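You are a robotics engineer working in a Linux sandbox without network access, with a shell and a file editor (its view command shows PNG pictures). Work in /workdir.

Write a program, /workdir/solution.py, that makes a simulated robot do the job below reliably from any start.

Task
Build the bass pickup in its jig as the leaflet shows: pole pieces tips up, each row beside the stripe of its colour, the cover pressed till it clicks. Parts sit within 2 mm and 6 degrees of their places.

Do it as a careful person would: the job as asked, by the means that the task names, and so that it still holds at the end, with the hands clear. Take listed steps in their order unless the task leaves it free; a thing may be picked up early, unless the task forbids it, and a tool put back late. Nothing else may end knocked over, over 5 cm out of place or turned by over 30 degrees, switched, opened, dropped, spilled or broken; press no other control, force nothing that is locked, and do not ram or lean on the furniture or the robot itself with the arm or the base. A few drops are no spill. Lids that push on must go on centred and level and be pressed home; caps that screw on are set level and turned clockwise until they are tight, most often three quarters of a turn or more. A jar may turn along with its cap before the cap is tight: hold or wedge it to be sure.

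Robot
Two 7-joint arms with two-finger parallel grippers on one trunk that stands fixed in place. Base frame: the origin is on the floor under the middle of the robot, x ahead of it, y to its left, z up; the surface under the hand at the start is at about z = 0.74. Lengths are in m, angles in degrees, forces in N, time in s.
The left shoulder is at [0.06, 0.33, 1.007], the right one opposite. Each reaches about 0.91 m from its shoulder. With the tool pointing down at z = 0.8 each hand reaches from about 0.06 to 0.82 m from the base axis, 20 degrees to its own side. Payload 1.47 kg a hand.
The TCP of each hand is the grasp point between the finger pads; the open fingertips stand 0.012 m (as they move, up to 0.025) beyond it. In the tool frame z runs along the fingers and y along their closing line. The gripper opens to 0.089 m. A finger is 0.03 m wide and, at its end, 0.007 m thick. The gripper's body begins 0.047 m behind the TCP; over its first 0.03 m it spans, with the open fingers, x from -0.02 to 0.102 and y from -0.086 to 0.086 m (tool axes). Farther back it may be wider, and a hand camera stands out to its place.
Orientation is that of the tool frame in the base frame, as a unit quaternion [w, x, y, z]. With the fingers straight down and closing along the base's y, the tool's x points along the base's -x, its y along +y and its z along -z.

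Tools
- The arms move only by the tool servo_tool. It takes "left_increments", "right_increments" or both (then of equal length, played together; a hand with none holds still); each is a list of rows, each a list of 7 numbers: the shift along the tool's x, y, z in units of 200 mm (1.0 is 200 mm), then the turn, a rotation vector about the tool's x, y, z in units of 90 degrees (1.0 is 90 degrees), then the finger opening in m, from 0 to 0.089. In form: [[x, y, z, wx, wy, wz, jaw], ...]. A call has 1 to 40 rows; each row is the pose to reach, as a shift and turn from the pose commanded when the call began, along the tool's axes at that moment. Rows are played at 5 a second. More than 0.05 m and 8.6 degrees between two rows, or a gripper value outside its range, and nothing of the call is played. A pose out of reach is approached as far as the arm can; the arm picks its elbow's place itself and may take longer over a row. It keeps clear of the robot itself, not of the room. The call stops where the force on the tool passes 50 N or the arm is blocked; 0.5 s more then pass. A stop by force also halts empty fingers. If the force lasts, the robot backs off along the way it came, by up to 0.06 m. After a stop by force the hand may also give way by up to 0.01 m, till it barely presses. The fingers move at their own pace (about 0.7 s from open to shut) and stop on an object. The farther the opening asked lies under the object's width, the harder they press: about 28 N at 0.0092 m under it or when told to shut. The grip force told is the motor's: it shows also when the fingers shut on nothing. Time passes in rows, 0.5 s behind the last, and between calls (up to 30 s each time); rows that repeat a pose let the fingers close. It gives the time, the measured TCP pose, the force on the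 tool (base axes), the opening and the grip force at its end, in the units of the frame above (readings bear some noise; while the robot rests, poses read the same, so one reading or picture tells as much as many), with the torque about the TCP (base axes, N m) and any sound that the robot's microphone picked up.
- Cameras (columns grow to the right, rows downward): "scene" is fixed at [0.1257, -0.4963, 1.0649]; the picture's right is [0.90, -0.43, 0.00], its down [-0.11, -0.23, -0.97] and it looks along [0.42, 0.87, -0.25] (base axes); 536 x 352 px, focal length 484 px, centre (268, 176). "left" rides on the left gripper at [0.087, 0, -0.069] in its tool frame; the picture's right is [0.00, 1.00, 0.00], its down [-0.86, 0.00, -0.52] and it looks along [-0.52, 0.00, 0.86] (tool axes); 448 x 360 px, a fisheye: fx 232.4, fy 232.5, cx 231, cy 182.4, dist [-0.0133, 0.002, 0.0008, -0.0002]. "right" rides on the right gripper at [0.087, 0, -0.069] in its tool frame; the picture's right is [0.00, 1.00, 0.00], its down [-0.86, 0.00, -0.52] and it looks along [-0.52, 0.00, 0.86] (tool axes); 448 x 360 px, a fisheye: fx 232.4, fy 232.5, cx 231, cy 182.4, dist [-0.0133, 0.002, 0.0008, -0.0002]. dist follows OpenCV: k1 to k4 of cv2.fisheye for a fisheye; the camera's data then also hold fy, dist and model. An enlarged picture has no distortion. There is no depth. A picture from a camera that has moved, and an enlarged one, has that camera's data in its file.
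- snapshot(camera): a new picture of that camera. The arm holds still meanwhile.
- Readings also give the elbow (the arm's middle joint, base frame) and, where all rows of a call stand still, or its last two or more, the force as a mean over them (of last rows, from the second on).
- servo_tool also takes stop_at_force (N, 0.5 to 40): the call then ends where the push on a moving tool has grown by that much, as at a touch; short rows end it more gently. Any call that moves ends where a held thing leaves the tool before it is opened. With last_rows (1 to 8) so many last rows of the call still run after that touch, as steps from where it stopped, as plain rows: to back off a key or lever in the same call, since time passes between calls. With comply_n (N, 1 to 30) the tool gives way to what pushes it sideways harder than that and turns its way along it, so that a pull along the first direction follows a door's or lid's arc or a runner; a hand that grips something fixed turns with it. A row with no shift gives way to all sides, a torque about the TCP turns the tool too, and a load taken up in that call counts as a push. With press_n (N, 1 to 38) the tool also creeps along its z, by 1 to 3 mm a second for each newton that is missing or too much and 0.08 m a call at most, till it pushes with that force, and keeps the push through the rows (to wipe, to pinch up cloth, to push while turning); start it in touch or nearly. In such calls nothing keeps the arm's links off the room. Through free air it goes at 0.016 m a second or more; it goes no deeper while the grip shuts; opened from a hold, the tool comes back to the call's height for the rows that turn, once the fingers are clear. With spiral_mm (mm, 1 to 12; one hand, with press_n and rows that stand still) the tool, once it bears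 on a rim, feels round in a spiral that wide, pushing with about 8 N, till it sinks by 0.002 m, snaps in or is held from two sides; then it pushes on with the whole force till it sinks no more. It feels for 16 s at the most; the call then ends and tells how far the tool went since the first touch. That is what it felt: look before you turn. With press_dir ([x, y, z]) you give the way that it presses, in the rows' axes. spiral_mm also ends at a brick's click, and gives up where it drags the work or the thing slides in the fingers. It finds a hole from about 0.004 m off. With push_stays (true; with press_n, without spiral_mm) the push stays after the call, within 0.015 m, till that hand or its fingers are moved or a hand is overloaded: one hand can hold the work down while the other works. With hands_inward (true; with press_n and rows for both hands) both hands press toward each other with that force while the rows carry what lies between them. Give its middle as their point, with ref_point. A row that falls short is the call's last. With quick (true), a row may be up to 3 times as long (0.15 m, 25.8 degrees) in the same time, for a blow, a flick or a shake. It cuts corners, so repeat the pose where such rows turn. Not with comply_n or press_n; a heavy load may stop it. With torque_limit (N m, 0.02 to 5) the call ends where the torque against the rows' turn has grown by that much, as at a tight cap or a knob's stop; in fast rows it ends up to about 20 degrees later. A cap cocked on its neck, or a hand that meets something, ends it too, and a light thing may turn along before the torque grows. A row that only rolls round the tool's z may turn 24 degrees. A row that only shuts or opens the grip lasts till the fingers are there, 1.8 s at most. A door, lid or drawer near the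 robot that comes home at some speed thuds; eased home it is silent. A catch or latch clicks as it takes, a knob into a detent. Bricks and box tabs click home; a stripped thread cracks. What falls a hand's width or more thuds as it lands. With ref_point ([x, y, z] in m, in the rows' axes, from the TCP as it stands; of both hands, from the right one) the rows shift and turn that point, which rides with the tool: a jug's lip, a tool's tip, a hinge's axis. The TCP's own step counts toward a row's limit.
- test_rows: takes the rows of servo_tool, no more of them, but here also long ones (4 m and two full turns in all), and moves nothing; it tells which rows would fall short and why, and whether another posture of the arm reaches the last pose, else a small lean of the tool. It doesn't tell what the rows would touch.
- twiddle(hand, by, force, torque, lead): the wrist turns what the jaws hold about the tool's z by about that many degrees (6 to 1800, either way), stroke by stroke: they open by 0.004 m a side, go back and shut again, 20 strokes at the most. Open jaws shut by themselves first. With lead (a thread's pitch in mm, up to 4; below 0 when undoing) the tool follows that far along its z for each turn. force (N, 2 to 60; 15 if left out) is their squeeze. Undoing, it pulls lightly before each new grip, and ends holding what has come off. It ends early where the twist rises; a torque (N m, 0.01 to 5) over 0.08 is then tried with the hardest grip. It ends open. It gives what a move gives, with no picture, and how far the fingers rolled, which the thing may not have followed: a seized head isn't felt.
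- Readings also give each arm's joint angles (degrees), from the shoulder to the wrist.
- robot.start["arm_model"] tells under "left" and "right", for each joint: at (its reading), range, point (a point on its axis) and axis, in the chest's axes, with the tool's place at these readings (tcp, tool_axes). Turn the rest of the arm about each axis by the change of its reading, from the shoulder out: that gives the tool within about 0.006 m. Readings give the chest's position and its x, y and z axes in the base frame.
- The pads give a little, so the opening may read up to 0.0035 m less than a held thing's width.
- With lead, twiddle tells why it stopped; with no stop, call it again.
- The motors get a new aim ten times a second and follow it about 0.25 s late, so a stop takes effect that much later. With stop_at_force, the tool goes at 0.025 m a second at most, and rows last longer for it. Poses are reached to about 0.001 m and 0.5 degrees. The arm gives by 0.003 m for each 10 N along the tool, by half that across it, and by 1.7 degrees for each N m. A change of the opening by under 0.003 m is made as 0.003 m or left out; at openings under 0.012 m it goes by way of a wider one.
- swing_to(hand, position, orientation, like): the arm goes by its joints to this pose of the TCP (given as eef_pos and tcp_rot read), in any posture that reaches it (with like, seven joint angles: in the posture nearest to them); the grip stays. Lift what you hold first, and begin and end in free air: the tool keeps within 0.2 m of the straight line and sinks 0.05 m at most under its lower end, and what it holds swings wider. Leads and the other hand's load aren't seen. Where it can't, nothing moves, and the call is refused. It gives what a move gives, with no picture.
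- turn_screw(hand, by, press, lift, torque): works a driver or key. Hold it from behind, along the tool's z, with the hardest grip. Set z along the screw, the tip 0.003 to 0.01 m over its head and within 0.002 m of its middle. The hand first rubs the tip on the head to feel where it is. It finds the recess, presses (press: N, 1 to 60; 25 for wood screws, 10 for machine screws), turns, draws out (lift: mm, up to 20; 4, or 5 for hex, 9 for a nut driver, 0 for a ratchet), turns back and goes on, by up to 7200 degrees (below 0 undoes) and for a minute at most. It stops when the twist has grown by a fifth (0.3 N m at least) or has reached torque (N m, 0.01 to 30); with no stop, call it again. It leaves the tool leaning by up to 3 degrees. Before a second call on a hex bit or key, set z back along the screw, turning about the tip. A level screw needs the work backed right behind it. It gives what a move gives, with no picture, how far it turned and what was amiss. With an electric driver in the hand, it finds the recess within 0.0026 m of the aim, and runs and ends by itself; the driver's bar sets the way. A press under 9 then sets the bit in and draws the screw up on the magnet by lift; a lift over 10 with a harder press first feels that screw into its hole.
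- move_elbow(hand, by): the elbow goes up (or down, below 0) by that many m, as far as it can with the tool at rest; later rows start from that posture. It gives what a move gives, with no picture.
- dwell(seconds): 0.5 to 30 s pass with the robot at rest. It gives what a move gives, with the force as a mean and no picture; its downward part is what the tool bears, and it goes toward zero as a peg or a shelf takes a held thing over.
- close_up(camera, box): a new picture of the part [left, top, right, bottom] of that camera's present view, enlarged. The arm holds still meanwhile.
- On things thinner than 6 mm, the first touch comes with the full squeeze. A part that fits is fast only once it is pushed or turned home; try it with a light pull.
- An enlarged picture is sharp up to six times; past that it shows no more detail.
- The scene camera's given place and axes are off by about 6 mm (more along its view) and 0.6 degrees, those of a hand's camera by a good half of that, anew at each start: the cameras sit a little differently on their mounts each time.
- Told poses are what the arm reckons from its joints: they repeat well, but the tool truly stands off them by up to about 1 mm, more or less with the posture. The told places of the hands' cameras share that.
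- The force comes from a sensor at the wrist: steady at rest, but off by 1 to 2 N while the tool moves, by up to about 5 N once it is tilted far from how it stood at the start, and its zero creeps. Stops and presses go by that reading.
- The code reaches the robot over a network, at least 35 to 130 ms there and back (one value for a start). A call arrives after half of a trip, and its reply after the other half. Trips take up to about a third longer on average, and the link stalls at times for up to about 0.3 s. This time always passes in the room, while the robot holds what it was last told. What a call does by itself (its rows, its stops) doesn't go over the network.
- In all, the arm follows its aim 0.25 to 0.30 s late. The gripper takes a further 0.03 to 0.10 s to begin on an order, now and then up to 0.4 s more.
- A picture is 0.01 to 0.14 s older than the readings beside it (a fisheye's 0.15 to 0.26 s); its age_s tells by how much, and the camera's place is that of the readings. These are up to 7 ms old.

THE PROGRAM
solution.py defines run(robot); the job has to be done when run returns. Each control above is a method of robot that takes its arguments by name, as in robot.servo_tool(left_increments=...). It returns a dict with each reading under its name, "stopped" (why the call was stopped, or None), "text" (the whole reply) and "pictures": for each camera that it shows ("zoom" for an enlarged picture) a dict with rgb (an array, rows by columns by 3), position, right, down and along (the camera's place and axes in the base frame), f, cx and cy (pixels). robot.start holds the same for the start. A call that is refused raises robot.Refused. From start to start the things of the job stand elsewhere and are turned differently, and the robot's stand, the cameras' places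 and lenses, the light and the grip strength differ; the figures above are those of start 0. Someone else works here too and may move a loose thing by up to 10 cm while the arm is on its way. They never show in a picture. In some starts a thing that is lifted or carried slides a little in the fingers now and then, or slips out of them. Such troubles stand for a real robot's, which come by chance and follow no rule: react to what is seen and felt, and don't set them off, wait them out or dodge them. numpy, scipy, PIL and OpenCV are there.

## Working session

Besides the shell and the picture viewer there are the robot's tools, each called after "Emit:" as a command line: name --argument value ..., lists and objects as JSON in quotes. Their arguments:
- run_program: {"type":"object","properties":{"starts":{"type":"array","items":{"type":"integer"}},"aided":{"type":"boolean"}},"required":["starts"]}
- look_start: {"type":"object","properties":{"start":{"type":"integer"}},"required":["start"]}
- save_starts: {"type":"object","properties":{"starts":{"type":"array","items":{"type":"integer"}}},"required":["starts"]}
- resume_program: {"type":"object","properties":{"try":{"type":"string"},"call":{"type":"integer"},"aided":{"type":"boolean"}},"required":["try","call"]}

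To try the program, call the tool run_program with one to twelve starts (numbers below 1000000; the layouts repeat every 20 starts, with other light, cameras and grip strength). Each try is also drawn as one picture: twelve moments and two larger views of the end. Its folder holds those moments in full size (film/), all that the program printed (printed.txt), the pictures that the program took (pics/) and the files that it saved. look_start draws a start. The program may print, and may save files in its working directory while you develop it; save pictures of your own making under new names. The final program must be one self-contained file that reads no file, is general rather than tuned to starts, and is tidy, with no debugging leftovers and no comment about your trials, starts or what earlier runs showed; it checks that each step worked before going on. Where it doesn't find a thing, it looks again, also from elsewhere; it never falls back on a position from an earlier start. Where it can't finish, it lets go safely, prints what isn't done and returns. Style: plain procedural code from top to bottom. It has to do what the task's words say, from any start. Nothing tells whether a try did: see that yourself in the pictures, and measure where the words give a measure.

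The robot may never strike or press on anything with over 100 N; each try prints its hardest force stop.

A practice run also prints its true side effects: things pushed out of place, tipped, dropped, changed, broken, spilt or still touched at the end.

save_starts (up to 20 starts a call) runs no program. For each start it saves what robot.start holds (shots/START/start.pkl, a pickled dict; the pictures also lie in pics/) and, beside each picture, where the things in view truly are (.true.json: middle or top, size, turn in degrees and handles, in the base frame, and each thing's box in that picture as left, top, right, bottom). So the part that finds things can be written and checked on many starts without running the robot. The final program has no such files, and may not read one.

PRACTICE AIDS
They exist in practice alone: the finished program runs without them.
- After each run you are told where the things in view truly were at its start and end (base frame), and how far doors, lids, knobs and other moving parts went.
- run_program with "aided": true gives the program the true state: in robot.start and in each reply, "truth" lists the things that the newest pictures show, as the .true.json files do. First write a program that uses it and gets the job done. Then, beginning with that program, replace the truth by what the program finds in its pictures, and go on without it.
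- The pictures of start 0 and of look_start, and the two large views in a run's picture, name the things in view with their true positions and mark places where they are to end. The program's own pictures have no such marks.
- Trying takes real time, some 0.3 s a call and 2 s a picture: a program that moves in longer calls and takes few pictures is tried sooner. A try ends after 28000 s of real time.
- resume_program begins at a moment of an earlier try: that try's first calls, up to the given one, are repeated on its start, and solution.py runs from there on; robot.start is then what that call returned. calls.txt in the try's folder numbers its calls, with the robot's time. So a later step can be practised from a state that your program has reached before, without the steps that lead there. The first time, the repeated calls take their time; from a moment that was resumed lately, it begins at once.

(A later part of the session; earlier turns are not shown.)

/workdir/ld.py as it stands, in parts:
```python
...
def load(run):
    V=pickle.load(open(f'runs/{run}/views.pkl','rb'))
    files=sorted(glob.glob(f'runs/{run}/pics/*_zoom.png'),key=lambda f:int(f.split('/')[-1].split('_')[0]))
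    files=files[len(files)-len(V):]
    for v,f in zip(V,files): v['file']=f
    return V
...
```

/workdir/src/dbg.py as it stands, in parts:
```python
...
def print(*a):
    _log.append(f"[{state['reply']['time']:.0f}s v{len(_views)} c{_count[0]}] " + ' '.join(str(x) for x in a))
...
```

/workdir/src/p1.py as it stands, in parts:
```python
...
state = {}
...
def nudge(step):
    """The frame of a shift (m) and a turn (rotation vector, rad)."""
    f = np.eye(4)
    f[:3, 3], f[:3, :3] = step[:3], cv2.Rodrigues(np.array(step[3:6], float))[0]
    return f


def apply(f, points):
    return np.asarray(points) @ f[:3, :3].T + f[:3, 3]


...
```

Emit:
run_program --starts '[0,1,2,3,4,5]'

```text
start 0: the program ran to its end; ended at 520 s after 436 calls; force stops 0; side effects: none; picture: runs/029_start0/film.png
truly, at the start (base frame, m): brass base plate middle [0.514, 0.484, 0.757], turned -110.0 degrees; pickup coil middle [0.689, 0.319, 0.747], turned -158.0 degrees; pickup coil middle [0.441, 0.296, 0.747], turned 8.0 degrees; red-tipped pole piece middle [0.436, 0.248, 0.749], turned -13.0 degrees; blue-tipped pole piece middle [0.419, 0.119, 0.749], turned 104.0 degrees; blue-tipped pole piece middle [0.556, 0.087, 0.749], turned 44.0 degrees; red-tipped pole piece middle [0.608, -0.04, 0.749], turned 18.0 degrees; blue-tipped pole piece middle [0.491, 0.195, 0.749], turned 21.0 degrees; red-tipped pole piece middle [0.655, 0.172, 0.749], turned 6.0 degrees; red-tipped pole piece middle [0.431, 0.084, 0.749], turned -140.0 degrees; blue-tipped pole piece middle [0.469, 0.004, 0.749], turned -143.0 degrees; eight-hole pickup cover middle [0.667, 0.084, 0.748], turned 157.0 degrees; magnet block middle [0.498, 0.1, 0.745], turned -90.0 degrees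; white power plug middle [0.577, -0.086, 0.745], turned 90.0 degrees; white power lead middle [0.466, -0.11, 0.742]; white power plug middle [0.577, -0.134, 0.745], turned 90.0 degrees
truly, at the end (base frame, m): brass base plate middle [0.578, 0.27, 0.765], turned -90.0 degrees; pickup coil middle [0.59, 0.27, 0.77], turned 91.0 degrees; pickup coil middle [0.567, 0.27, 0.77], turned -90.0 degrees; red-tipped pole piece middle [0.568, 0.299, 0.772], turned -11.0 degrees; blue-tipped pole piece middle [0.591, 0.261, 0.772], turned 125.0 degrees; blue-tipped pole piece middle [0.59, 0.299, 0.772], turned 42.0 degrees; red-tipped pole piece middle [0.568, 0.261, 0.772], turned 52.0 degrees; blue-tipped pole piece middle [0.591, 0.242, 0.772], turned 20.0 degrees; red-tipped pole piece middle [0.568, 0.279, 0.772], turned 11.0 degrees; red-tipped pole piece middle [0.568, 0.241, 0.772], turned -108.0 degrees; blue-tipped pole piece middle [0.59, 0.28, 0.772], turned -114.0 degrees; eight-hole pickup cover middle [0.578, 0.27, 0.771], turned 90.0 degrees; yellow patch lead middle [0.456, -0.22, 0.743]; white power plug middle [0.577, -0.305, 0.745], turned 90.0 degrees; yellow patch plug middle [0.567, -0.244, 0.747], turned 90.0 degrees; small cork block middle [0.514, 0.484, 0.746], turned -110.0 degrees

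start 1: the program ran to its end; ended at 726 s after 577 calls; force stops 0; side effects: none; picture: runs/029_start1/film.png
truly, at the start (base frame, m): brass base plate middle [0.538, 0.349, 0.757], turned -117.0 degrees; pickup coil middle [0.682, 0.183, 0.747], turned -57.0 degrees; pickup coil middle [0.423, 0.189, 0.747], turned -155.0 degrees; red-tipped pole piece middle [0.446, 0.121, 0.749], turned 42.0 degrees; blue-tipped pole piece middle [0.59, 0.024, 0.749], turned 47.0 degrees; blue-tipped pole piece middle [0.452, -0.036, 0.745], turned -92.0 degrees; red-tipped pole piece middle [0.567, -0.016, 0.749], turned 21.0 degrees; blue-tipped pole piece middle [0.603, 0.084, 0.749], turned -84.0 degrees; red-tipped pole piece middle [0.525, 0.028, 0.754], turned -90.0 degrees; red-tipped pole piece middle [0.63, 0.044, 0.749], turned 103.0 degrees; blue-tipped pole piece middle [0.529, -0.099, 0.749], turned 168.0 degrees; eight-hole pickup cover middle [0.656, -0.041, 0.748], turned -72.0 degrees; magnet block middle [0.507, 0.012, 0.745], turned -90.0 degrees; white power lead middle [0.466, -0.21, 0.742]; white power plug middle [0.577, -0.186, 0.745], turned 90.0 degrees; white power plug middle [0.577, -0.234, 0.745], turned 90.0 degrees
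truly, at the end (base frame, m): brass base plate middle [0.578, 0.17, 0.765], turned -90.0 degrees; pickup coil middle [0.567, 0.171, 0.77], turned -90.0 degrees; pickup coil middle [0.59, 0.17, 0.77], turned 91.0 degrees; red-tipped pole piece middle [0.568, 0.18, 0.772], turned 57.0 degrees; blue-tipped pole piece middle [0.59, 0.18, 0.772], turned 58.0 degrees; blue-tipped pole piece middle [0.591, 0.16, 0.772], turned 34.0 degrees; red-tipped pole piece middle [0.567, 0.142, 0.772], turned 34.0 degrees; blue-tipped pole piece middle [0.591, 0.142, 0.772], turned -70.0 degrees; red-tipped pole piece middle [0.568, 0.161, 0.772], turned -56.0 degrees; red-tipped pole piece middle [0.567, 0.199, 0.772], turned 124.0 degrees; blue-tipped pole piece middle [0.59, 0.199, 0.772], turned -168.0 degrees; eight-hole pickup cover middle [0.578, 0.17, 0.771], turned -89.0 degrees; yellow patch lead middle [0.457, -0.32, 0.743]; small cork block middle [0.538, 0.349, 0.746], turned -117.0 degrees; white power lead middle [0.466, -0.21, 0.742]; yellow patch plug middle [0.567, -0.344, 0.747], turned 90.0 degrees

start 2: the program ran to its end; ended at 439 s after 386 calls; force stops 0; side effects: none; picture: runs/029_start2/film.png
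truly, at the start (base frame, m): brass base plate middle [0.582, 0.337, 0.757], turned -69.0 degrees; pickup coil middle [0.443, 0.299, 0.747], turned -20.0 degrees; pickup coil middle [0.345, 0.311, 0.747], turned -108.0 degrees; red-tipped pole piece middle [0.398, 0.136, 0.749], turned 124.0 degrees; blue-tipped pole piece middle [0.358, 0.182, 0.749], turned 115.0 degrees; blue-tipped pole piece middle [0.447, 0.106, 0.749], turned 30.0 degrees; red-tipped pole piece middle [0.43, -0.045, 0.754], turned -90.0 degrees; blue-tipped pole piece middle [0.419, 0.18, 0.749], turned -156.0 degrees; red-tipped pole piece middle [0.62, 0.135, 0.749], turned 1.0 degrees; red-tipped pole piece middle [0.555, 0.003, 0.749], turned -121.0 degrees; blue-tipped pole piece middle [0.563, -0.083, 0.749], turned 64.0 degrees; eight-hole pickup cover middle [0.62, 0.019, 0.748], turned -89.0 degrees; magnet block middle [0.448, 0.0, 0.745], turned -90.0 degrees; white power lead middle [0.416, -0.21, 0.742]; white power plug middle [0.527, -0.186, 0.745], turned 90.0 degrees; white power plug middle [0.527, -0.234, 0.745], turned 90.0 degrees
truly, at the end (base frame, m): brass base plate middle [0.528, 0.17, 0.765], turned -90.0 degrees; pickup coil middle [0.54, 0.171, 0.77], turned -90.0 degrees; pickup coil middle [0.517, 0.17, 0.77], turned -90.0 degrees; red-tipped pole piece middle [0.517, 0.199, 0.772], turned 144.0 degrees; blue-tipped pole piece middle [0.541, 0.18, 0.772], turned 124.0 degrees; blue-tipped pole piece middle [0.541, 0.142, 0.772], turned 43.0 degrees; red-tipped pole piece middle [0.518, 0.18, 0.772], turned -58.0 degrees; blue-tipped pole piece middle [0.541, 0.161, 0.772], turned -147.0 degrees; red-tipped pole piece middle [0.518, 0.161, 0.772], turned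 11.0 degrees; red-tipped pole piece middle [0.517, 0.142, 0.772], turned -93.0 degrees; blue-tipped pole piece middle [0.54, 0.199, 0.772], turned 98.0 degrees; eight-hole pickup cover middle [0.528, 0.17, 0.771], turned -90.0 degrees; yellow patch lead middle [0.406, -0.32, 0.743]; yellow patch plug middle [0.517, -0.344, 0.747], turned 90.0 degrees; yellow patch plug middle [0.517, -0.296, 0.747], turned 90.0 degrees; white power lead middle [0.416, -0.21, 0.742]

start 3: the program ran to its end; ended at 441 s after 375 calls; force stops 0; side effects: none; picture: runs/029_start3/film.png
truly, at the start (base frame, m): brass base plate middle [0.619, 0.348, 0.757], turned -119.0 degrees; pickup coil middle [0.415, 0.409, 0.747], turned -119.0 degrees; pickup coil middle [0.452, 0.158, 0.747], turned 20.0 degrees; red-tipped pole piece middle [0.446, 0.104, 0.749], turned -7.0 degrees; blue-tipped pole piece middle [0.48, 0.015, 0.754], turned -90.0 degrees; blue-tipped pole piece middle [0.579, -0.097, 0.749], turned 152.0 degrees; red-tipped pole piece middle [0.417, 0.021, 0.749], turned 1.0 degrees; blue-tipped pole piece middle [0.516, 0.045, 0.754], turned -90.0 degrees; red-tipped pole piece middle [0.406, 0.057, 0.749], turned -48.0 degrees; red-tipped pole piece middle [0.567, -0.045, 0.749], turned -27.0 degrees; blue-tipped pole piece middle [0.43, -0.131, 0.749], turned -167.0 degrees; eight-hole pickup cover middle [0.648, -0.007, 0.748], turned -60.0 degrees; magnet block middle [0.498, 0.0, 0.745], turned -90.0 degrees; white power lead middle [0.466, -0.21, 0.742]; white power plug middle [0.577, -0.186, 0.745], turned 90.0 degrees; white power plug middle [0.577, -0.234, 0.745], turned 90.0 degrees
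truly, at the end (base frame, m): brass base plate middle [0.579, 0.17, 0.765], turned -90.0 degrees; pickup coil middle [0.567, 0.17, 0.77], turned -90.0 degrees; pickup coil middle [0.59, 0.17, 0.77], turned 90.0 degrees; red-tipped pole piece middle [0.567, 0.141, 0.772], turned 11.0 degrees; blue-tipped pole piece middle [0.59, 0.179, 0.772], turned -57.0 degrees; blue-tipped pole piece middle [0.59, 0.198, 0.772], turned -176.0 degrees; red-tipped pole piece middle [0.567, 0.198, 0.772], turned 34.0 degrees; blue-tipped pole piece middle [0.591, 0.141, 0.772], turned -79.0 degrees; red-tipped pole piece middle [0.568, 0.179, 0.772], turned -12.0 degrees; red-tipped pole piece middle [0.568, 0.16, 0.772], turned 9.0 degrees; blue-tipped pole piece middle [0.591, 0.16, 0.772], turned -123.0 degrees; eight-hole pickup cover middle [0.579, 0.17, 0.771], turned -90.0 degrees; yellow patch lead middle [0.456, -0.32, 0.743]; white power lead middle [0.466, -0.21, 0.742]; yellow patch plug middle [0.567, -0.344, 0.747], turned 90.0 degrees; yellow patch plug middle [0.567, -0.296, 0.747], turned 90.0 degrees

start 4: the program ran to its end; ended at 716 s after 561 calls; force stops 0; side effects: none; picture: runs/029_start4/film.png
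truly, at the start (base frame, m): brass base plate middle [0.553, 0.215, 0.757], turned -117.0 degrees; pickup coil middle [0.265, 0.293, 0.747], turned -145.0 degrees; pickup coil middle [0.349, 0.411, 0.747], turned 6.0 degrees; red-tipped pole piece middle [0.487, 0.079, 0.749], turned -119.0 degrees; blue-tipped pole piece middle [0.334, 0.187, 0.749], turned 135.0 degrees; blue-tipped pole piece middle [0.475, -0.044, 0.749], turned 62.0 degrees; red-tipped pole piece middle [0.429, -0.071, 0.749], turned 69.0 degrees; blue-tipped pole piece middle [0.327, 0.221, 0.749], turned 152.0 degrees; red-tipped pole piece middle [0.448, 0.045, 0.749], turned -94.0 degrees; red-tipped pole piece middle [0.258, 0.057, 0.749], turned 42.0 degrees; blue-tipped pole piece middle [0.415, -0.014, 0.749], turned 67.0 degrees; eight-hole pickup cover middle [0.553, 0.076, 0.748], turned -118.0 degrees; magnet block middle [0.348, 0.0, 0.745], turned -90.0 degrees; white power plug middle [0.427, -0.186, 0.745], turned 90.0 degrees; white power lead middle [0.316, -0.21, 0.742]; white power plug middle [0.427, -0.234, 0.745], turned 90.0 degrees
truly, at the end (base frame, m): brass base plate middle [0.428, 0.169, 0.765], turned -90.0 degrees; pickup coil middle [0.44, 0.169, 0.77], turned -90.0 degrees; pickup coil middle [0.417, 0.169, 0.77], turned -90.0 degrees; red-tipped pole piece middle [0.417, 0.141, 0.772], turned 169.0 degrees; blue-tipped pole piece middle [0.441, 0.16, 0.772], turned 146.0 degrees; blue-tipped pole piece middle [0.441, 0.141, 0.772], turned -148.0 degrees; red-tipped pole piece middle [0.417, 0.16, 0.772], turned 101.0 degrees; blue-tipped pole piece middle [0.441, 0.179, 0.772], turned 169.0 degrees; red-tipped pole piece middle [0.417, 0.179, 0.772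], turned -59.0 degrees; red-tipped pole piece middle [0.417, 0.198, 0.772], turned 80.0 degrees; blue-tipped pole piece middle [0.44, 0.198, 0.772], turned 147.0 degrees; eight-hole pickup cover middle [0.428, 0.169, 0.771], turned -90.0 degrees; yellow patch plug middle [0.417, -0.344, 0.747], turned 90.0 degrees; yellow patch plug middle [0.417, -0.296, 0.747], turned 90.0 degrees; yellow patch lead middle [0.306, -0.32, 0.743]; white power plug middle [0.427, -0.405, 0.745], turned 90.0 degrees

start 5: the program ran to its end; ended at 637 s after 508 calls; force stops 0; side effects: none; picture: runs/029_start5/film.png
truly, at the start (base frame, m): brass base plate middle [0.664, 0.368, 0.757], turned -86.0 degrees; pickup coil middle [0.486, 0.42, 0.747], turned 136.0 degrees; pickup coil middle [0.478, 0.217, 0.747], turned -8.0 degrees; blue-tipped pole piece middle [0.437, 0.141, 0.749], turned 31.0 degrees; blue-tipped pole piece middle [0.45, -0.027, 0.749], turned -161.0 degrees; red-tipped pole piece middle [0.604, -0.121, 0.749], turned 18.0 degrees; red-tipped pole piece middle [0.632, -0.035, 0.749], turned 166.0 degrees; blue-tipped pole piece middle [0.589, -0.156, 0.749], turned -161.0 degrees; eight-hole pickup cover middle [0.698, -0.036, 0.748], turned 80.0 degrees; magnet block middle [0.548, 0.0, 0.745], turned -90.0 degrees; white power lead middle [0.516, -0.21, 0.742]; yellow patch lead middle [0.506, -0.32, 0.743]; white power plug middle [0.627, -0.186, 0.745], turned 90.0 degrees; white power plug middle [0.627, -0.234, 0.745], turned 90.0 degrees
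truly, at the end (base frame, m): brass base plate middle [0.629, 0.17, 0.765], turned -90.0 degrees; pickup coil middle [0.64, 0.171, 0.77], turned 90.0 degrees; pickup coil middle [0.617, 0.17, 0.77], turned -90.0 degrees; red-tipped pole piece middle [0.618, 0.18, 0.772], turned 101.0 degrees; blue-tipped pole piece middle [0.64, 0.199, 0.772], turned 47.0 degrees; blue-tipped pole piece middle [0.64, 0.18, 0.772], turned -125.0 degrees; red-tipped pole piece middle [0.617, 0.142, 0.772], turned 57.0 degrees; blue-tipped pole piece middle [0.64, 0.161, 0.772], turned -114.0 degrees; red-tipped pole piece middle [0.618, 0.199, 0.772], turned 101.0 degrees; red-tipped pole piece middle [0.618, 0.161, 0.772], turned -168.0 degrees; blue-tipped pole piece middle [0.64, 0.142, 0.772], turned -124.0 degrees; eight-hole pickup cover middle [0.629, 0.17, 0.771], turned 90.0 degrees; yellow patch lead middle [0.506, -0.32, 0.743]; white power lead middle [0.516, -0.21, 0.742]; yellow patch plug middle [0.617, -0.344, 0.747], turned 90.0 degrees; yellow patch plug middle [0.617, -0.296, 0.747], turned 90.0 degrees
```

```bash
cd /workdir && python dg.py 029 170 | head -90
```

```text
== 029_start0
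  [136s v26 c113] held coil 0.003 change [ 0.630 -0.066 -2.058] [-1.227 -0.258 0.132] share 0.98
  [280s v44 c236] not sighted blue [0.557 0.086 0.757]
  [313s v52 c261] hunt fit [557. 86.1 748.9] tilt 0 yaw 0
  [392s v62 c333] down blue 1 touched True left 13.7 xy [ 0.047 -0.305] F [0.0, -0.4, -0.4]
  [396s v63 c337] down blue 2 touched True left 15.9 xy [0.485 0.909] F [0.1, -0.3, 0.1]
  [400s v64 c341] down blue 3 touched True left 4.0 xy [ 0.291 -0.084] F [-0.1, -0.4, 0.8]
  [415s v66 c354] not sighted blue [0.493 0.194 0.757]
  [450s v74 c379] hunt fit [492.1 194.7 750.6] tilt 0 yaw 0
  [515s v79 c432] cover felt 0.7
  [518s v80 c435] DONE
  [520s v80 c436] real 886 views 80
== 029_start1
  [73s v17 c56] LOST plate 0.041 [0.581 0.215 0.826]
  [76s v18 c60] inspect plate [ 1.157 -0.905 0. ] 0.08 coloured 0.0 share 0.21
  [110s v26 c85] hunt fit [606.2 242.9 758.2] tilt 19 yaw 118
  [130s v26 c96] set aside plate [0.448 0.304 0.740] pitch -15 False dz -0.328
  [208s v36 c165] LOST coil 0.012 [0.453 0.205 0.838]
  [245s v44 c192] hunt fit [447.5 218.5 751.9] tilt 13 yaw -179
  [259s v44 c200] LOST coil 0.012 [0.417 0.219 0.833]
  [296s v52 c227] hunt fit [420.7 224.2 748.7] tilt 0 yaw -14
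  [315s v53 c239] held coil 0.003 change [ 1.132 0.266 -1.631] [-0.523 -0.200 -0.167] share 0.98
  [350s v58 c272] down red 1 touched True left 4.4 xy [-0.290 -0.320] F [0.6, -0.5, 0.1]
  [360s v59 c281] inspect red [ 1.873 0.555 -0. ] 0.0 coloured 0.95 share 0.95
  [489s v76 c393] not sighted blue [ 0.445 -0.040 0.757]
  [522s v84 c418] hunt fit [452.6 -35.4 745.3] tilt 90 yaw 179
  [536s v84 c426] REFUSED swing_to {'position': ([0.465, 0.173, 0.844]), 'like': ([-101.455, -40.134, 156.328, 153.898, 60.655, -61.161, 18.337])} it found no way there; no
  [538s v84 c427] REFUSED swing_to {'position': ([0.465, 0.173, 0.844]), 'like': ([-101.455, -40.134, 156.328, 153.898, 60.655, -61.161, 18.337])} it found no way there; no
  [548s v84 c431] set aside blue [0.48 0.176 0.740] pitch 70 True dz -0.468
  [614s v92 c484] down blue 1 touched True left 14.0 xy [-0.462 0.220] F [1.0, -0.6, 0.1]
  [618s v93 c488] down blue 2 touched True left 3.8 xy [0.252 1.409] F [1.0, -0.2, 0.7]
  [651s v96 c512] set aside blue [0.48 0.176 0.740] pitch -24 True dz 0.075
  [721s v103 c571] cover felt 0.6
  [723s v104 c574] DONE
  [726s v104 c575] real 1187 views 104
== 029_start2
  [259s v43 c227] down red 1 touched True left 5.1 xy [-0.552 0.251] F [-0.2, 0.3, -0.1]
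  [415s v64 c366] down cover 1 touched True left 14.95 xy [-0.040 0.139] F [-0.2, 0.3, -0.3]
  [419s v65 c370] down cover 2 touched True left 2.15 xy [0.044 0.527] F [-0.3, 0.1, 0.1]
  [433s v65 c382] cover felt 0.6
  [436s v66 c385] DONE
  [439s v66 c386] real 775 views 66
== 029_start3
  [72s v18 c59] held plate 0.003 change [ 0.941 -0.847 -0.467] [-1.202 0.471 -0.743] share 0.96
  [436s v62 c371] cover felt 0.4
  [438s v63 c374] DONE
  [441s v63 c375] real 772 views 63
== 029_start4
  [77s v18 c59] held plate 0.003 change [ 0.814 0.049 -1.495 ] [-0.990 0.341 -0.334] share 0.93
  [142s v25 c112] set aside coil [0.304 0.144 0.741] pitch 12 True dz 3.662
  [264s v41 c219] down red 1 touched True left 3.7 xy [0.275 0.097] F [-0.9, 0.1, 1.3]
  [281s v44 c235] second look [ 0.285 -0.339 -0.486] height -1.6 share 1.0
  [284s v44 c237] BUMP 5.314
  [321s v52 c264] hunt fit [488.6 80.4 749.2] tilt 0 yaw 0
  [367s v56 c300] LOST blue 0.0 [ 0.492 -0.013 0.843]
  [402s v64 c327] hunt fit [498.1 -2.3 745.8] tilt 90 yaw 69
  [414s v64 c333] LOST blue 0.0 [0.501 0.005 0.765]
  [453s v72 c361] hunt fit [408.1 -13.5 749.3] tilt 0 yaw -0
  [540s v82 c433] down blue 1 touched True left 4.0 xy [-0.302 -0.487] F [-0.1, 0.9, 1.4]
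  [554s v84 c446] first look blue [ 0.414 -0.014 0.758] moved 0.012 [ 0.411 -0.026 0.758] share 0.43
  [554s v84 c446] not sighted blue [ 0.414 -0.014 0.758]
  [588s v92 c471] hunt fit [410.8 -28.4 745.9] tilt 91 yaw 64
  [603s v92 c479] REFUSED swing_to {'position': ([0.32 , 0.13 , 0.845]), 'like': ([-61.592, -41.222, 156.88 , 170.249, 75.193, -57.617, 33.639])} it found no way there; not
  [603s v92 c479] NO ROUTE [ 0.320 0.130 0.845 173.810 70. ]
  [603s v92 c479] REFUSED swing_to {'position': ([0.32 , 0.115, 0.845]), 'like': ([-62.78 , -40.806, 156.674, 169.038, 72.879, -58.98 , 32.274])} it found no way there; not
  [603s v92 c479] NO ROUTE [ 0.320 0.114 0.845 171.706 70. ]
  [603s v92 c479] REFUSED swing_to {'position': ([0.321, 0.099, 0.845]), 'like': ([-63.878, -40.44 , 156.489, 167.686, 70.762, -60.071, 30.774])} it found no way there; not
  [603s v92 c479] NO ROUTE [ 0.320 0.099 0.845 169.718 70. ]
  [603s v92 c479] REFUSED swing_to {'position': ([0.305, 0.1 , 0.845]), 'like': ([-58.472, -40.883, 156.713, 169.285, 73.314, -58.737, 32.551])} it found no way there; noth
  [603s v92 c479] NO ROUTE [ 0.304 0.099 0.845 168.023 70. ]
  [603s v92 c479] NO ROUTE [ 0.416 0.290 0.845 173.560 70. ]
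  [603s v92 c479] REFUSED swing_to {'position': ([0.386, 0.298, 0.845]), 'like': ([-93.045, -41.27 , 156.903, 170.371, 75.453, -57.454, 33.776])} it found no way there; not
  [603s v92 c479] NO ROUTE [ 0.385 0.297 0.845 205.628 70. ]
  [603s v92 c479] NO ROUTE [ 0.416 0.305 0.845 176.003 70. ]
  [603s v92 c479] REFUSED swing_to {'position': ([0.258, 0.055, 0.845]), 'like': ([-48.364, -40.764, 156.653, 168.898, 72.641, -59.111, 32.118])} it found no way there; not
  [603s v92 c479] NO ROUTE [ 0.257 0.054 0.845 156.947 70. ]
  [603s v92 c479] REFUSED swing_to {'position': ([0.402, 0.328, 0.845]), 'like': ([-103.409, -40.64 , 156.591, 168.465, 71.933, -59.489, 31.634])} it found no way there; no
  [603s v92 c479] NO ROUTE [ 0.402 0.328 0.845 210.965 70. ]
  [603s v92 c479] REFUSED swing_to {'position': ([0.418, 0.328, 0.845]), 'like': ([-107.885, -40.141, 156.336, 166.251, 68.89 , -60.874, 29.231])} it found no way there; no
  [603s v92 c479] NO ROUTE [ 0.418 0.328 0.845 210.923 70. ]
  [603s v92 c479] NO ROUTE [ 0.432 0.336 0.845 180.885 70. ]
  [603s v92 c479] REFUSED swing_to {'position': ([0.434, 0.328, 0.845]), 'like': ([-111.71 , -39.812, 156.163, 163.89 , 66.402, -61.645, 26.822])} it found no way there; no
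  [603s v92 c479] NO ROUTE [ 0.434 0.328 0.845 210.885 70. ]
  [603s v92 c479] REFUSED swing_to {'position': ([0.242, 0.055, 0.845]), 'like': ([-43.087, -41.159, 156.849, 170.083, 74.845, -57.832, 33.451])} it found no way there; not
  [603s v92 c479] NO ROUTE [ 0.242 0.055 0.845 154.814 70. ]
  [603s v92 c479] REFUSED swing_to {'position': ([0.258, 0.039, 0.845]), 'like': ([-50.691, -40.319, 156.427, 167.153, 70.028, -60.406, 30.195])} it found no way there; not
  [603s v92 c479] NO ROUTE [ 0.257 0.039 0.845 155.441 70. ]
  [603s v92 c479] REFUSED swing_to {'position': ([0.387, 0.344, 0.845]), 'like': ([-101.016, -41.283, 156.909, 170.404, 75.526, -57.408, 33.814])} it found no way there; no
  [603s v92 c479] NO ROUTE [ 0.386 0.343 0.845 213.701 70. ]
  [603s v92 c479] REFUSED swing_to {'position': ([0.45 , 0.328, 0.845]), 'like': ([-115.039, -39.643, 156.073, 161.41 , 64.355, -61.95 , 24.463])} it found no way there; noException ignored on flushing sys.stdout:
BrokenPipeError: [Errno 32] Broken pipe
```

```bash
cd /workdir && python dg.py 029 150 | grep -v 'REFUSED\|NO ROUTE' | sed -n '/start4/,$p' | tail -n +15; grep -c REFUSED runs/029_start4/log.txt; grep -m1 REFUSED runs/029_start4/log.txt; grep -n "603s" runs/029_start4/log.txt | tail -3 | cut -c1-200;  grep -A12 "588s v92" runs/029_start4/log.txt | cut -c1-220 | head -24
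```

```text
  [588s v92 c471] hunt fit [410.8 -28.4 745.9] tilt 91 yaw 64
  [635s v92 c483] servo_tool [0.449, 0.329, 0.766] stopped: stopped in row 7 (left hand): the arm was blocked (hand on something outside); the commanded
  [636s v92 c483] set aside blue [0.464 0.336 0.741] pitch 70 True dz 0.943
  [711s v99 c544] cover felt 0.9
  [714s v100 c547] DONE
  [716s v100 c548] real 1240 views 100
== 029_start5
  [133s v25 c109] LOST coil 0.012 [0.476 0.400 0.849]
  [171s v33 c137] hunt fit [458.9 378.4 748. ] tilt 0 yaw 151
  [190s v34 c149] held coil 0.003 change [ 1.900 -0.152 -1.939 ] [-1.179 -1.210 -0.002] share 0.97
  [196s v35 c155] down coil 1 touched True left 2.6 xy [ 0.653 -0.43 ] F [0.4, 0.7, -0.3]
  [296s v48 c240] down red 1 touched True left 4.8 xy [0.371 0.582 ] F [0.6, -0.1, 0.1]
  [326s v51 c264] set aside red [0.544 0.176 0.740] pitch 12 True dz 0.870
  [354s v55 c289] down red 1 touched True left 15.4 xy [-0.209 -0.068] F [0.6, 0.9, -0.4]
  [358s v56 c293] down red 2 touched True left 4.9 xy [-0.310 0.410] F [0.5, 0.6, 0.0]
  [485s v71 c398] set aside blue [0.544 0.176 0.740] pitch 12 True dz 0.670
  [492s v72 c405] not sighted blue [0.544 0.176 0.758]
  [528s v80 c430] hunt fit [544.3 175.4 749. ] tilt 0 yaw 0
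  [565s v83 c457] NO GRASP cover [ 0.699 -0.036 0.756]
  [586s v83 c469] set aside cover [0.496 0.128 0.740] pitch 0 True dz -0.504
  [631s v86 c504] cover felt 0.4
  [633s v87 c507] DONE
  [637s v87 c508] real 1033 views 87
13
[603s v92 c479]    REFUSED swing_to {'position': array([0.32 , 0.13 , 0.845]), 'like': array([-61.592, -41.222, 156.88 , 170.249,  75.193, -57.617,  33.639])} it found no way there; nothing moved
634:[603s v92 c479]    REFUSED swing_to {'position': array([0.45 , 0.328, 0.845]), 'like': array([-115.039,  -39.643,  156.073,  161.41 ,   64.355,  -61.95 ,   24.463])} it found no way there; nothing
635:[603s v92 c479] route 2 [  0.4502   0.3284   0.8452 210.8507  70.    ] J [ 65.  40. -24. 161.  64. -62.  24.]
636:[603s v92 c480]     swing_to [0.4294, 0.1807, 0.8607] stopped: None J [124.1, 17.6, -102.8, 139.6, 23.7, 47.2, 13.2] F [-0.3, 0.3, 0.1] []
[588s v92 c471] hunt blue 4 [410.8 -28.4 745.9] tilt 91 yaw 64 merit 0.87
[588s v92 c471] hunt fit [410.8 -28.4 745.9] tilt 91 yaw 64
[588s v92 c471] way stance [  0.4144  -0.0212   0.7669 243.6968   0.    ] least 0.0095 width 0.0095 opening 0.0175 square 0.0 cost 0.0009 sink 0.003 gap 0.0071 merit 0.0041
[588s v92 c472]     servo_tool [0.372, 0.002, 0.8314] stopped: None J [102.5, 15.5, -56.6, 130.6, 19.1, 42.2, -57.4] F [-0.1, 0.4, 0.0] []
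[591s v92 c472] route 1 [  0.3953  -0.0597   0.8309 243.6968   0.    ] J [ 87.  24. -40. 116.  21.  47.  98.]
[591s v92 c473]     swing_to [0.3957, -0.0594, 0.8308] stopped: None J [85.2, 23.3, -38.3, 116.4, 19.5, 46.6, 99.2] F [-0.6, 0.5, -0.1] []
[595s v92 c474]     swing_to [0.4145, -0.0211, 0.7957] stopped: None J [80.4, 25.1, -36.8, 120.8, 22.7, 41.0, 92.3] F [-0.3, 0.5, -0.2] []
[596s v92 c475]     servo_tool [0.4138, -0.021, 0.7895] stopped: None J [80.1, 25.8, -36.3, 121.0, 23.2, 40.1, 91.9] F [-0.3, 0.5, 0.0] []
[597s v92 c476]     servo_tool [0.4143, -0.0217, 0.7656] stopped: stopped in row 8 (left hand): the force on the tool changed by as much as was asked; the commanded pose now lies on the row's line, as far along as the to
[600s v92 c477]     servo_tool [0.4143, -0.0217, 0.7656] stopped: None J [78.2, 28.9, -33.8, 120.9, 26.1, 37.4, 90.1] F [-0.4, 0.6, 0.4] []
[601s v92 c477] gripped 0.0091 27.9 dz -1.309165477667018
[601s v92 c478]     servo_tool [0.4137, -0.0214, 0.7991] stopped: None J [80.4, 24.5, -36.7, 120.9, 21.8, 41.2, 93.0] F [-0.2, 0.5, -0.2] []
[602s v92 c479]     swing_to [0.3958, -0.0596, 0.8314] stopped: None J [84.1, 22.9, -37.0, 116.4, 18.9, 46.5, 99.8] F [-0.1, -0.1, -0.1] []
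[603s v92 c479] route 1 [  0.3204   0.1302   0.8452 173.8101  70.    ] J [-62. -41. 157. 170.  75. -58.  34.]
[603s v92 c479]    REFUSED swing_to {'position': array([0.32 , 0.13 , 0.845]), 'like': array([-61.592, -41.222, 156.88 , 170.249,  75.193, -57.617,  33.639])} it found no way there; nothing moved
[603s v92 c479] NO ROUTE [  0.3204   0.1302   0.8452 173.8101  70.    ]
```

```bash
cd /workdir && sed -n '/^\[36[0-9]s/,/^\[415s/p' runs/029_start4/log.txt | grep -v 'route\|swing_to' | cut -c1-250 | head -40; echo; sed -n '636,652p' runs/029_start4/log.txt | cut -c1-420
```

```text
[360s v56 c294] second look [-0.1776 -0.3742  0.0463] height 0.2 share 1.0
[360s v56 c295]     servo_tool [0.4751, -0.0446, 0.7899] stopped: None J [68.2, 34.0, -29.2, 105.9, 22.4, 45.9, -92.5] F [-0.2, 0.2, 0.4] []
[361s v56 c296]     servo_tool [0.4747, -0.0446, 0.7767] stopped: None J [67.5, 35.4, -28.2, 106.1, 23.1, 44.3, -93.0] F [-0.2, 0.4, 0.4] []
[363s v56 c297]     servo_tool [0.4747, -0.0446, 0.7766] stopped: None J [67.5, 35.4, -28.2, 106.1, 23.1, 44.3, -93.0] F [-0.1, 0.5, 0.3] []
[364s v56 c297] gripped 0.0096 27.9 dz 0.18126114282035477
[364s v56 c298]     servo_tool [0.4748, -0.0445, 0.7991] stopped: None J [68.1, 32.9, -29.1, 105.9, 21.2, 46.8, -91.8] F [-0.2, 0.7, 0.2] []
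[367s v56 c300]    off plan [117.  15. -98. 139.  22.  45. -87.] [-51.  12.  67. -33.  -4.   7.  -6.]
[367s v56 c300] LOST blue 0.0 [ 0.4922 -0.0138  0.8435]
[367s v56 c301]     servo_tool [0.4923, -0.0137, 0.8556] stopped: None J [66.4, 26.1, -31.5, 105.8, 16.7, 52.8, -92.6] F [-0.4, 0.4, 0.2] []
[368s v56 c302]     servo_tool [0.4922, -0.0137, 0.8556] stopped: None J [66.4, 26.1, -31.5, 105.8, 16.7, 52.9, -92.6] F [-0.2, 0.3, 0.1] []
[369s v56 c303]     servo_tool [0.4922, -0.0138, 0.8556] stopped: None J [66.4, 26.1, -31.5, 105.8, 16.7, 52.9, -92.6] F [-0.3, 0.3, 0.1] []
[372s v56 c305]     dwell [0.4293, 0.0162, 0.8907] stopped: None J [96.6, 14.7, -59.1, 120.3, 16.0, 52.9, -61.6] F [0.0, 0.2, 0.3] []
[375s v57 c308]     dwell [0.5551, 0.0158, 0.8908] stopped: None J [56.3, 29.1, -29.1, 94.4, 15.8, 60.5, -67.4] F [-0.4, 0.5, 0.1] []
[381s v58 c311]     dwell [0.5548, -0.0439, 0.8908] stopped: None J [57.2, 36.0, -27.2, 83.3, 17.2, 64.9, 117.1] F [-0.4, 0.2, 0.1] []
[384s v59 c314]     dwell [0.4294, -0.0435, 0.891] stopped: None J [86.0, 20.6, -44.7, 110.3, 17.3, 56.2, 123.4] F [-0.3, 0.2, 0.3] []
[386s v60 c315] hunt blue 4 [498.1  -1.8 746.4] tilt 92 yaw 66 merit 0.63
[389s v60 c317]     dwell [0.4593, -0.0317, 0.8314] stopped: None J [73.4, 27.0, -34.4, 110.0, 19.8, 49.1, 118.9] F [-0.4, 0.3, 0.0] []
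[391s v61 c320]     dwell [0.5363, -0.0319, 0.8313] stopped: None J [58.0, 35.7, -25.5, 94.0, 17.8, 54.5, 116.3] F [-0.2, 0.1, -0.1] []
[397s v62 c323]     dwell [0.5364, 0.0285, 0.8307] stopped: None J [56.9, 29.8, -28.0, 104.0, 17.8, 50.5, -69.3] F [-0.3, 0.4, 0.1] []
[400s v63 c326]     dwell [0.4601, 0.0284, 0.8313] stopped: None J [75.0, 21.1, -39.8, 119.6, 18.6, 45.4, -66.1] F [-0.3, 0.3, 0.1] []
[402s v64 c327] hunt blue 4 [498.1  -2.3 745.8] tilt 90 yaw 69 merit 0.88
[402s v64 c327] hunt fit [498.1  -2.3 745.8] tilt 90 yaw 69
[402s v64 c327] way stance [  0.501    0.0052   0.7669 248.5754   0.    ] least 0.0095 width 0.0095 opening 0.0175 square 0.0 cost 0.0008 sink 0.003 gap 0.0221 merit 0.0042
[402s v64 c328]     servo_tool [0.4602, 0.0284, 0.8313] stopped: None J [75.0, 21.1, -39.8, 119.6, 18.6, 45.4, -66.1] F [-0.3, 0.3, 0.1] []
[410s v64 c331]     servo_tool [0.5003, 0.0053, 0.7904] stopped: None J [62.5, 31.8, -28.6, 109.1, 21.2, 44.4, 90.8] F [-0.3, 0.4, 0.1] []
[411s v64 c332]     servo_tool [0.5011, 0.0055, 0.7654] stopped: stopped in row 8 (left hand): the force on the tool changed by as much as was asked; the commanded pose now lies on the row's line, as far along as the tool got J [61.3, 34.6, -27.0, 10
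[413s v64 c333]     servo_tool [0.5011, 0.0056, 0.7654] stopped: None J [61.3, 34.6, -27.0, 109.2, 23.0, 41.5, 89.6] F [-0.3, 0.1, 0.1] []
[414s v64 c333] LOST blue 0.0 [0.5011 0.0056 0.7654]
[414s v64 c334]     servo_tool [0.5007, 0.0058, 0.7773] stopped: None J [61.8, 33.2, -27.7, 109.3, 22.0, 42.8, 90.3] F [-0.4, 0.5, -0.2] []
[415s v64 c335]     servo_tool [0.5009, 0.0054, 0.7777] stopped: None J [61.8, 33.2, -27.7, 109.2, 22.0, 42.8, 90.3] F [-0.1, 0.5, 0.0] []

[603s v92 c480]     swing_to [0.4294, 0.1807, 0.8607] stopped: None J [124.1, 17.6, -102.8, 139.6, 23.7, 47.2, 13.2] F [-0.3, 0.3, 0.1] []
[630s v92 c481]     swing_to [0.4499, 0.3288, 0.845] stopped: None J [63.9, 39.4, -22.9, 161.2, 64.8, -62.5, 23.8] F [0.2, 0.6, 0.2] []
[633s v92 c482]     swing_to [0.4498, 0.3281, 0.78] stopped: None J [60.5, 55.8, -18.3, 154.9, 63.0, -65.0, 35.0] F [0.2, 0.5, 0.3] []
[635s v92 c483]     servo_tool [0.4498, 0.329, 0.7661] stopped: stopped in row 7 (left hand): the arm was blocked (hand on something outside); the commanded pose is now the measured one J [59.8, 59.1, -17.5, 153.1, 63.1, -65.4, 36.7] F [0.2, 0.3, 0.4] []
[636s v92 c483] set aside blue [0.464 0.336 0.741] pitch 70 True dz 0.9430547518913812
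[636s v92 c484]     servo_tool [0.4498, 0.329, 0.7662] stopped: None J [59.8, 59.1, -17.5, 153.1, 63.1, -65.5, 36.7] F [0.3, 0.3, 0.5] []
[638s v92 c485]     servo_tool [0.4501, 0.3294, 0.7909] stopped: None J [60.6, 53.3, -19.0, 156.3, 62.8, -64.8, 33.9] F [0.0, 0.7, 0.5] []
[639s v92 c486]     servo_tool [0.4502, 0.3293, 0.7905] stopped: None J [60.7, 53.4, -19.0, 156.2, 62.9, -64.8, 33.9] F [0.0, 0.6, 0.4] []
[640s v92 c487]     swing_to [0.4501, 0.3285, 0.8317] stopped: None J [62.6, 43.0, -21.6, 160.2, 63.9, -63.4, 26.9] F [0.0, 1.0, 0.4] []
[641s v92 c487] route 2 [  0.4544   0.3697   0.8435 105.8507   0.    ] J [ 92.  16. -98. 141.  23.  43. -97.]
[641s v92 c488]     swing_to [0.4521, 0.3484, 0.847] stopped: None J [119.3, 21.8, -120.6, 157.7, 95.4, 29.3, -105.4] F [-0.2, 0.4, 0.1] []
[645s v92 c488]    off plan [ 125.   19. -126.  158.   94.   26. -106.] [-6.  3.  6.  0.  2.  3.  0.]
[645s v92 c489]     swing_to [0.4544, 0.3698, 0.8436] stopped: None J [92.2, 15.6, -97.7, 141.3, 22.8, 43.3, -97.1] F [-0.4, 0.5, -0.1] []
[647s v92 c490]     dwell [0.4541, 0.3699, 0.8434] stopped: None J [92.2, 15.6, -97.7, 141.3, 22.8, 43.3, -97.1] F [-0.5, 0.3, -0.1] []
[648s v93 c491] first look blue [0.464  0.336  0.7585] moved 0.0029 [0.4611 0.3358 0.7585] share 1.0
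[648s v93 c491] way stance [  0.4611   0.3358   0.7764 105.       0.    ] least 0.0095 width 0.0095 opening 0.0175 square 1.0 cost 0.0 sink 0.0 gap 0.05 merit 0.005
[648s v93 c492]     swing_to [0.4613, 0.3357, 0.7961] stopped: None J [66.9, 14.1, -65.9, 142.0, 23.3, 34.4, -93.1] F [-0.1, 0.6, 0.0] []
```

```bash
cd /workdir && cat show.py; sed -n '/^\[27[0-9]s/,/^\[286s/p' runs/029_start4/log.txt | cut -c1-250 | head -20
```

```text
"""show.py run n1 n2 ... : montage of views; suffix h draws the held model"""
import sys
exec(open('src/p1.py').read())
from ld import *
from mont import mont
V=load(sys.argv[1]); ims=[];lab=[]
for a in sys.argv[2:]:
    n=int(a.rstrip('h')); v=rgb(V[n]); state['leaflet']=v['leaflet']
    if a.endswith('h') and v['held']:
        k,g=v['held']; ims.append(draw(globals(),v,k,v['tool']@g,True))
    else: ims.append(cv2.imread(v['file']))
    lab.append(f"{n} {v['caller'][1]}")
mont(ims,min(len(ims),4),'tmp/m.png',1.0 if len(ims)<=4 else 0.85,lab)
[270s v41 c225]     servo_tool [0.4168, 0.1617, 0.8147] stopped: None J [107.5, 9.9, -81.2, 143.5, 17.0, 36.1, -76.8] F [-0.4, 0.1, 0.4] []
[270s v41 c225] red felt 0.2
[270s v41 c226]     swing_to [0.4278, 0.2097, 0.8381] stopped: None J [120.1, 15.9, -101.4, 143.7, 24.1, 41.8, -89.5] F [-0.5, 0.3, 0.5] []
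[272s v41 c227]     dwell [0.4273, 0.2097, 0.8384] stopped: None J [120.4, 16.1, -101.7, 143.7, 24.2, 42.0, -89.5] F [-0.5, 0.1, 0.3] []
[273s v42 c228] inspect red [-0.4456 -0.2892 -0.    ] -0.0 coloured 1.0 share 0.75
[273s v42 c229]     servo_tool [0.4273, 0.2097, 0.8384] stopped: None J [120.4, 16.1, -101.7, 143.7, 24.2, 42.0, -89.5] F [-0.5, 0.2, 0.2] []
[275s v42 c229] route 1 [  0.4624   0.104    0.8435 135.       0.    ] J [ 88.  17. -60. 128.  21.  45. -31.]
[275s v42 c230]     swing_to [0.4626, 0.1039, 0.8434] stopped: None J [85.1, 16.1, -57.1, 127.7, 19.3, 45.3, -29.9] F [-0.4, 0.2, 0.2] []
[277s v42 c231]     dwell [0.4626, 0.104, 0.8434] stopped: None J [85.2, 16.1, -57.2, 127.8, 19.3, 45.2, -30.1] F [-0.4, 0.4, 0.2] []
[278s v43 c232] first look red [0.4871 0.0793 0.7585] moved 0.0004 [0.4868 0.0795 0.7585] share 1.0
[278s v43 c232] way stance [  0.4948   0.0795   0.7764 135.       0.    ] least 0.0095 width 0.0095 opening 0.0175 square 1.0 cost 0.0006 sink 0.0 gap 0.0056 merit 0.0044
[278s v43 c233]     swing_to [0.4952, 0.0796, 0.8046] stopped: None J [64.5, 24.0, -35.7, 120.1, 20.4, 41.9, -29.5] F [-0.2, 0.2, 0.2] []
[280s v43 c234]     dwell [0.495, 0.0796, 0.8048] stopped: None J [64.5, 23.9, -35.8, 120.2, 20.4, 41.7, -29.5] F [-0.2, 0.1, 0.5] []
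[281s v44 c235] second look [ 0.285  -0.3391 -0.4865] height -1.6 share 1.0
[281s v44 c236]     servo_tool [0.4952, 0.0793, 0.798] stopped: None J [64.0, 24.8, -35.1, 120.2, 21.2, 40.9, -30.0] F [-0.3, 0.1, 0.6] []
[282s v44 c237]     servo_tool [0.495, 0.079, 0.7812] stopped: stopped in row 6 (left hand): the force on the tool changed by as much as was asked; the commanded pose now lies on the row's line, as far along as the tool got J [62.7, 26.8, -33.4, 120.
[284s v44 c237] BUMP 5.314056518342936
[284s v44 c238]     servo_tool [0.4944, 0.0793, 0.8068] stopped: None J [63.9, 23.5, -35.2, 120.0, 19.9, 42.3, -28.7] F [-0.4, 0.2, 0.5] []
[285s v44 c239]     swing_to [0.4621, 0.1037, 0.8439] stopped: None J [85.1, 15.4, -56.9, 128.2, 18.4, 44.5, -29.3] F [-0.4, -0.1, 0.3] []
[286s v44 c240]     servo_tool [0.4623, 0.104, 0.8439] stopped: None J [85.0, 15.4, -56.8, 128.1, 18.4, 44.6, -29.3] F [-0.3, 0.1, 0.4] []
```

```bash
cd /workdir && cat > t_70.py <<'EOF'
import pickle,sys
exec(open('src/p1.py').read()); exec(open('src/p2.py').read()); exec(open('src/p3.py').read())
np.set_printoptions(precision=3,suppress=True,linewidth=200)
state.update(pickle.load(open('runs/029_start4/state.pkl','rb')))
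print(state['arm']['range'].T, state['arm']['point'], state['arm']['axis'], state['arm']['at'], state['table'], state['wall'])
def pts(angles):
    arm,f,out=state['arm'],state['chest'],[]
    for point,axis,turn in zip(arm['point'],arm['axis'],np.radians(np.array(angles)-arm['at'])):
        step=nudge([0,0,0,*axis*turn]); step[:3,3]=point-step[:3,:3]@point; f=f@step
        out.append([*apply(f,point),*f[:3,:3]@axis])
    return np.array(out)
print(pts([59.8,59.1,-17.5,153.1,63.1,-65.4,36.7])[3:])
EOF
python t_70.py; grep -B3 "set aside blue.*pitch 70" runs/029_start1/log.txt runs/025*/log.txt | grep servo | sed 's/stopped:.*J/J/' | cut -c1-200
```

```text
[[-175. -116. -175.   -3. -175.  -95. -175.]
 [ 175.  118.  175.  181.  175.  178.  175.]] [[ 0.06   0.33   0.   ]
 [ 0.06   0.33   0.   ]
 [-0.036  0.19   0.239]
 [ 0.011  0.198  0.262]
 [ 0.342  0.31   0.295]
 [ 0.342  0.31   0.295]
 [ 0.411  0.341  0.198]] [[ 0.     0.    -1.   ]
 [-0.826  0.564  0.   ]
 [ 0.327  0.479 -0.815]
 [-0.332  0.865  0.375]
 [-0.91  -0.398  0.113]
 [-0.401  0.916 -0.001]
 [-0.001  0.001  1.   ]] [-55.69 -35.41  40.34 125.44  22.25  83.51 156.17] 0.7410330901930099 0.48
[[ 0.213  0.098  1.115  0.746  0.613  0.258]
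 [ 0.21   0.238  0.792  0.156 -0.538  0.828]
 [ 0.21   0.238  0.792 -0.239  0.793  0.56 ]
 [ 0.329  0.257  0.817 -0.806 -0.484  0.34 ]]
runs/029_start1/log.txt-[546s v84 c431]     servo_tool [0.4648, 0.1728, 0.7639] J [73.4, 58.1, -17.9, 146.0, 59.3, -65.4, 29.1] F [2.2, -1.8, 1.6] []
```

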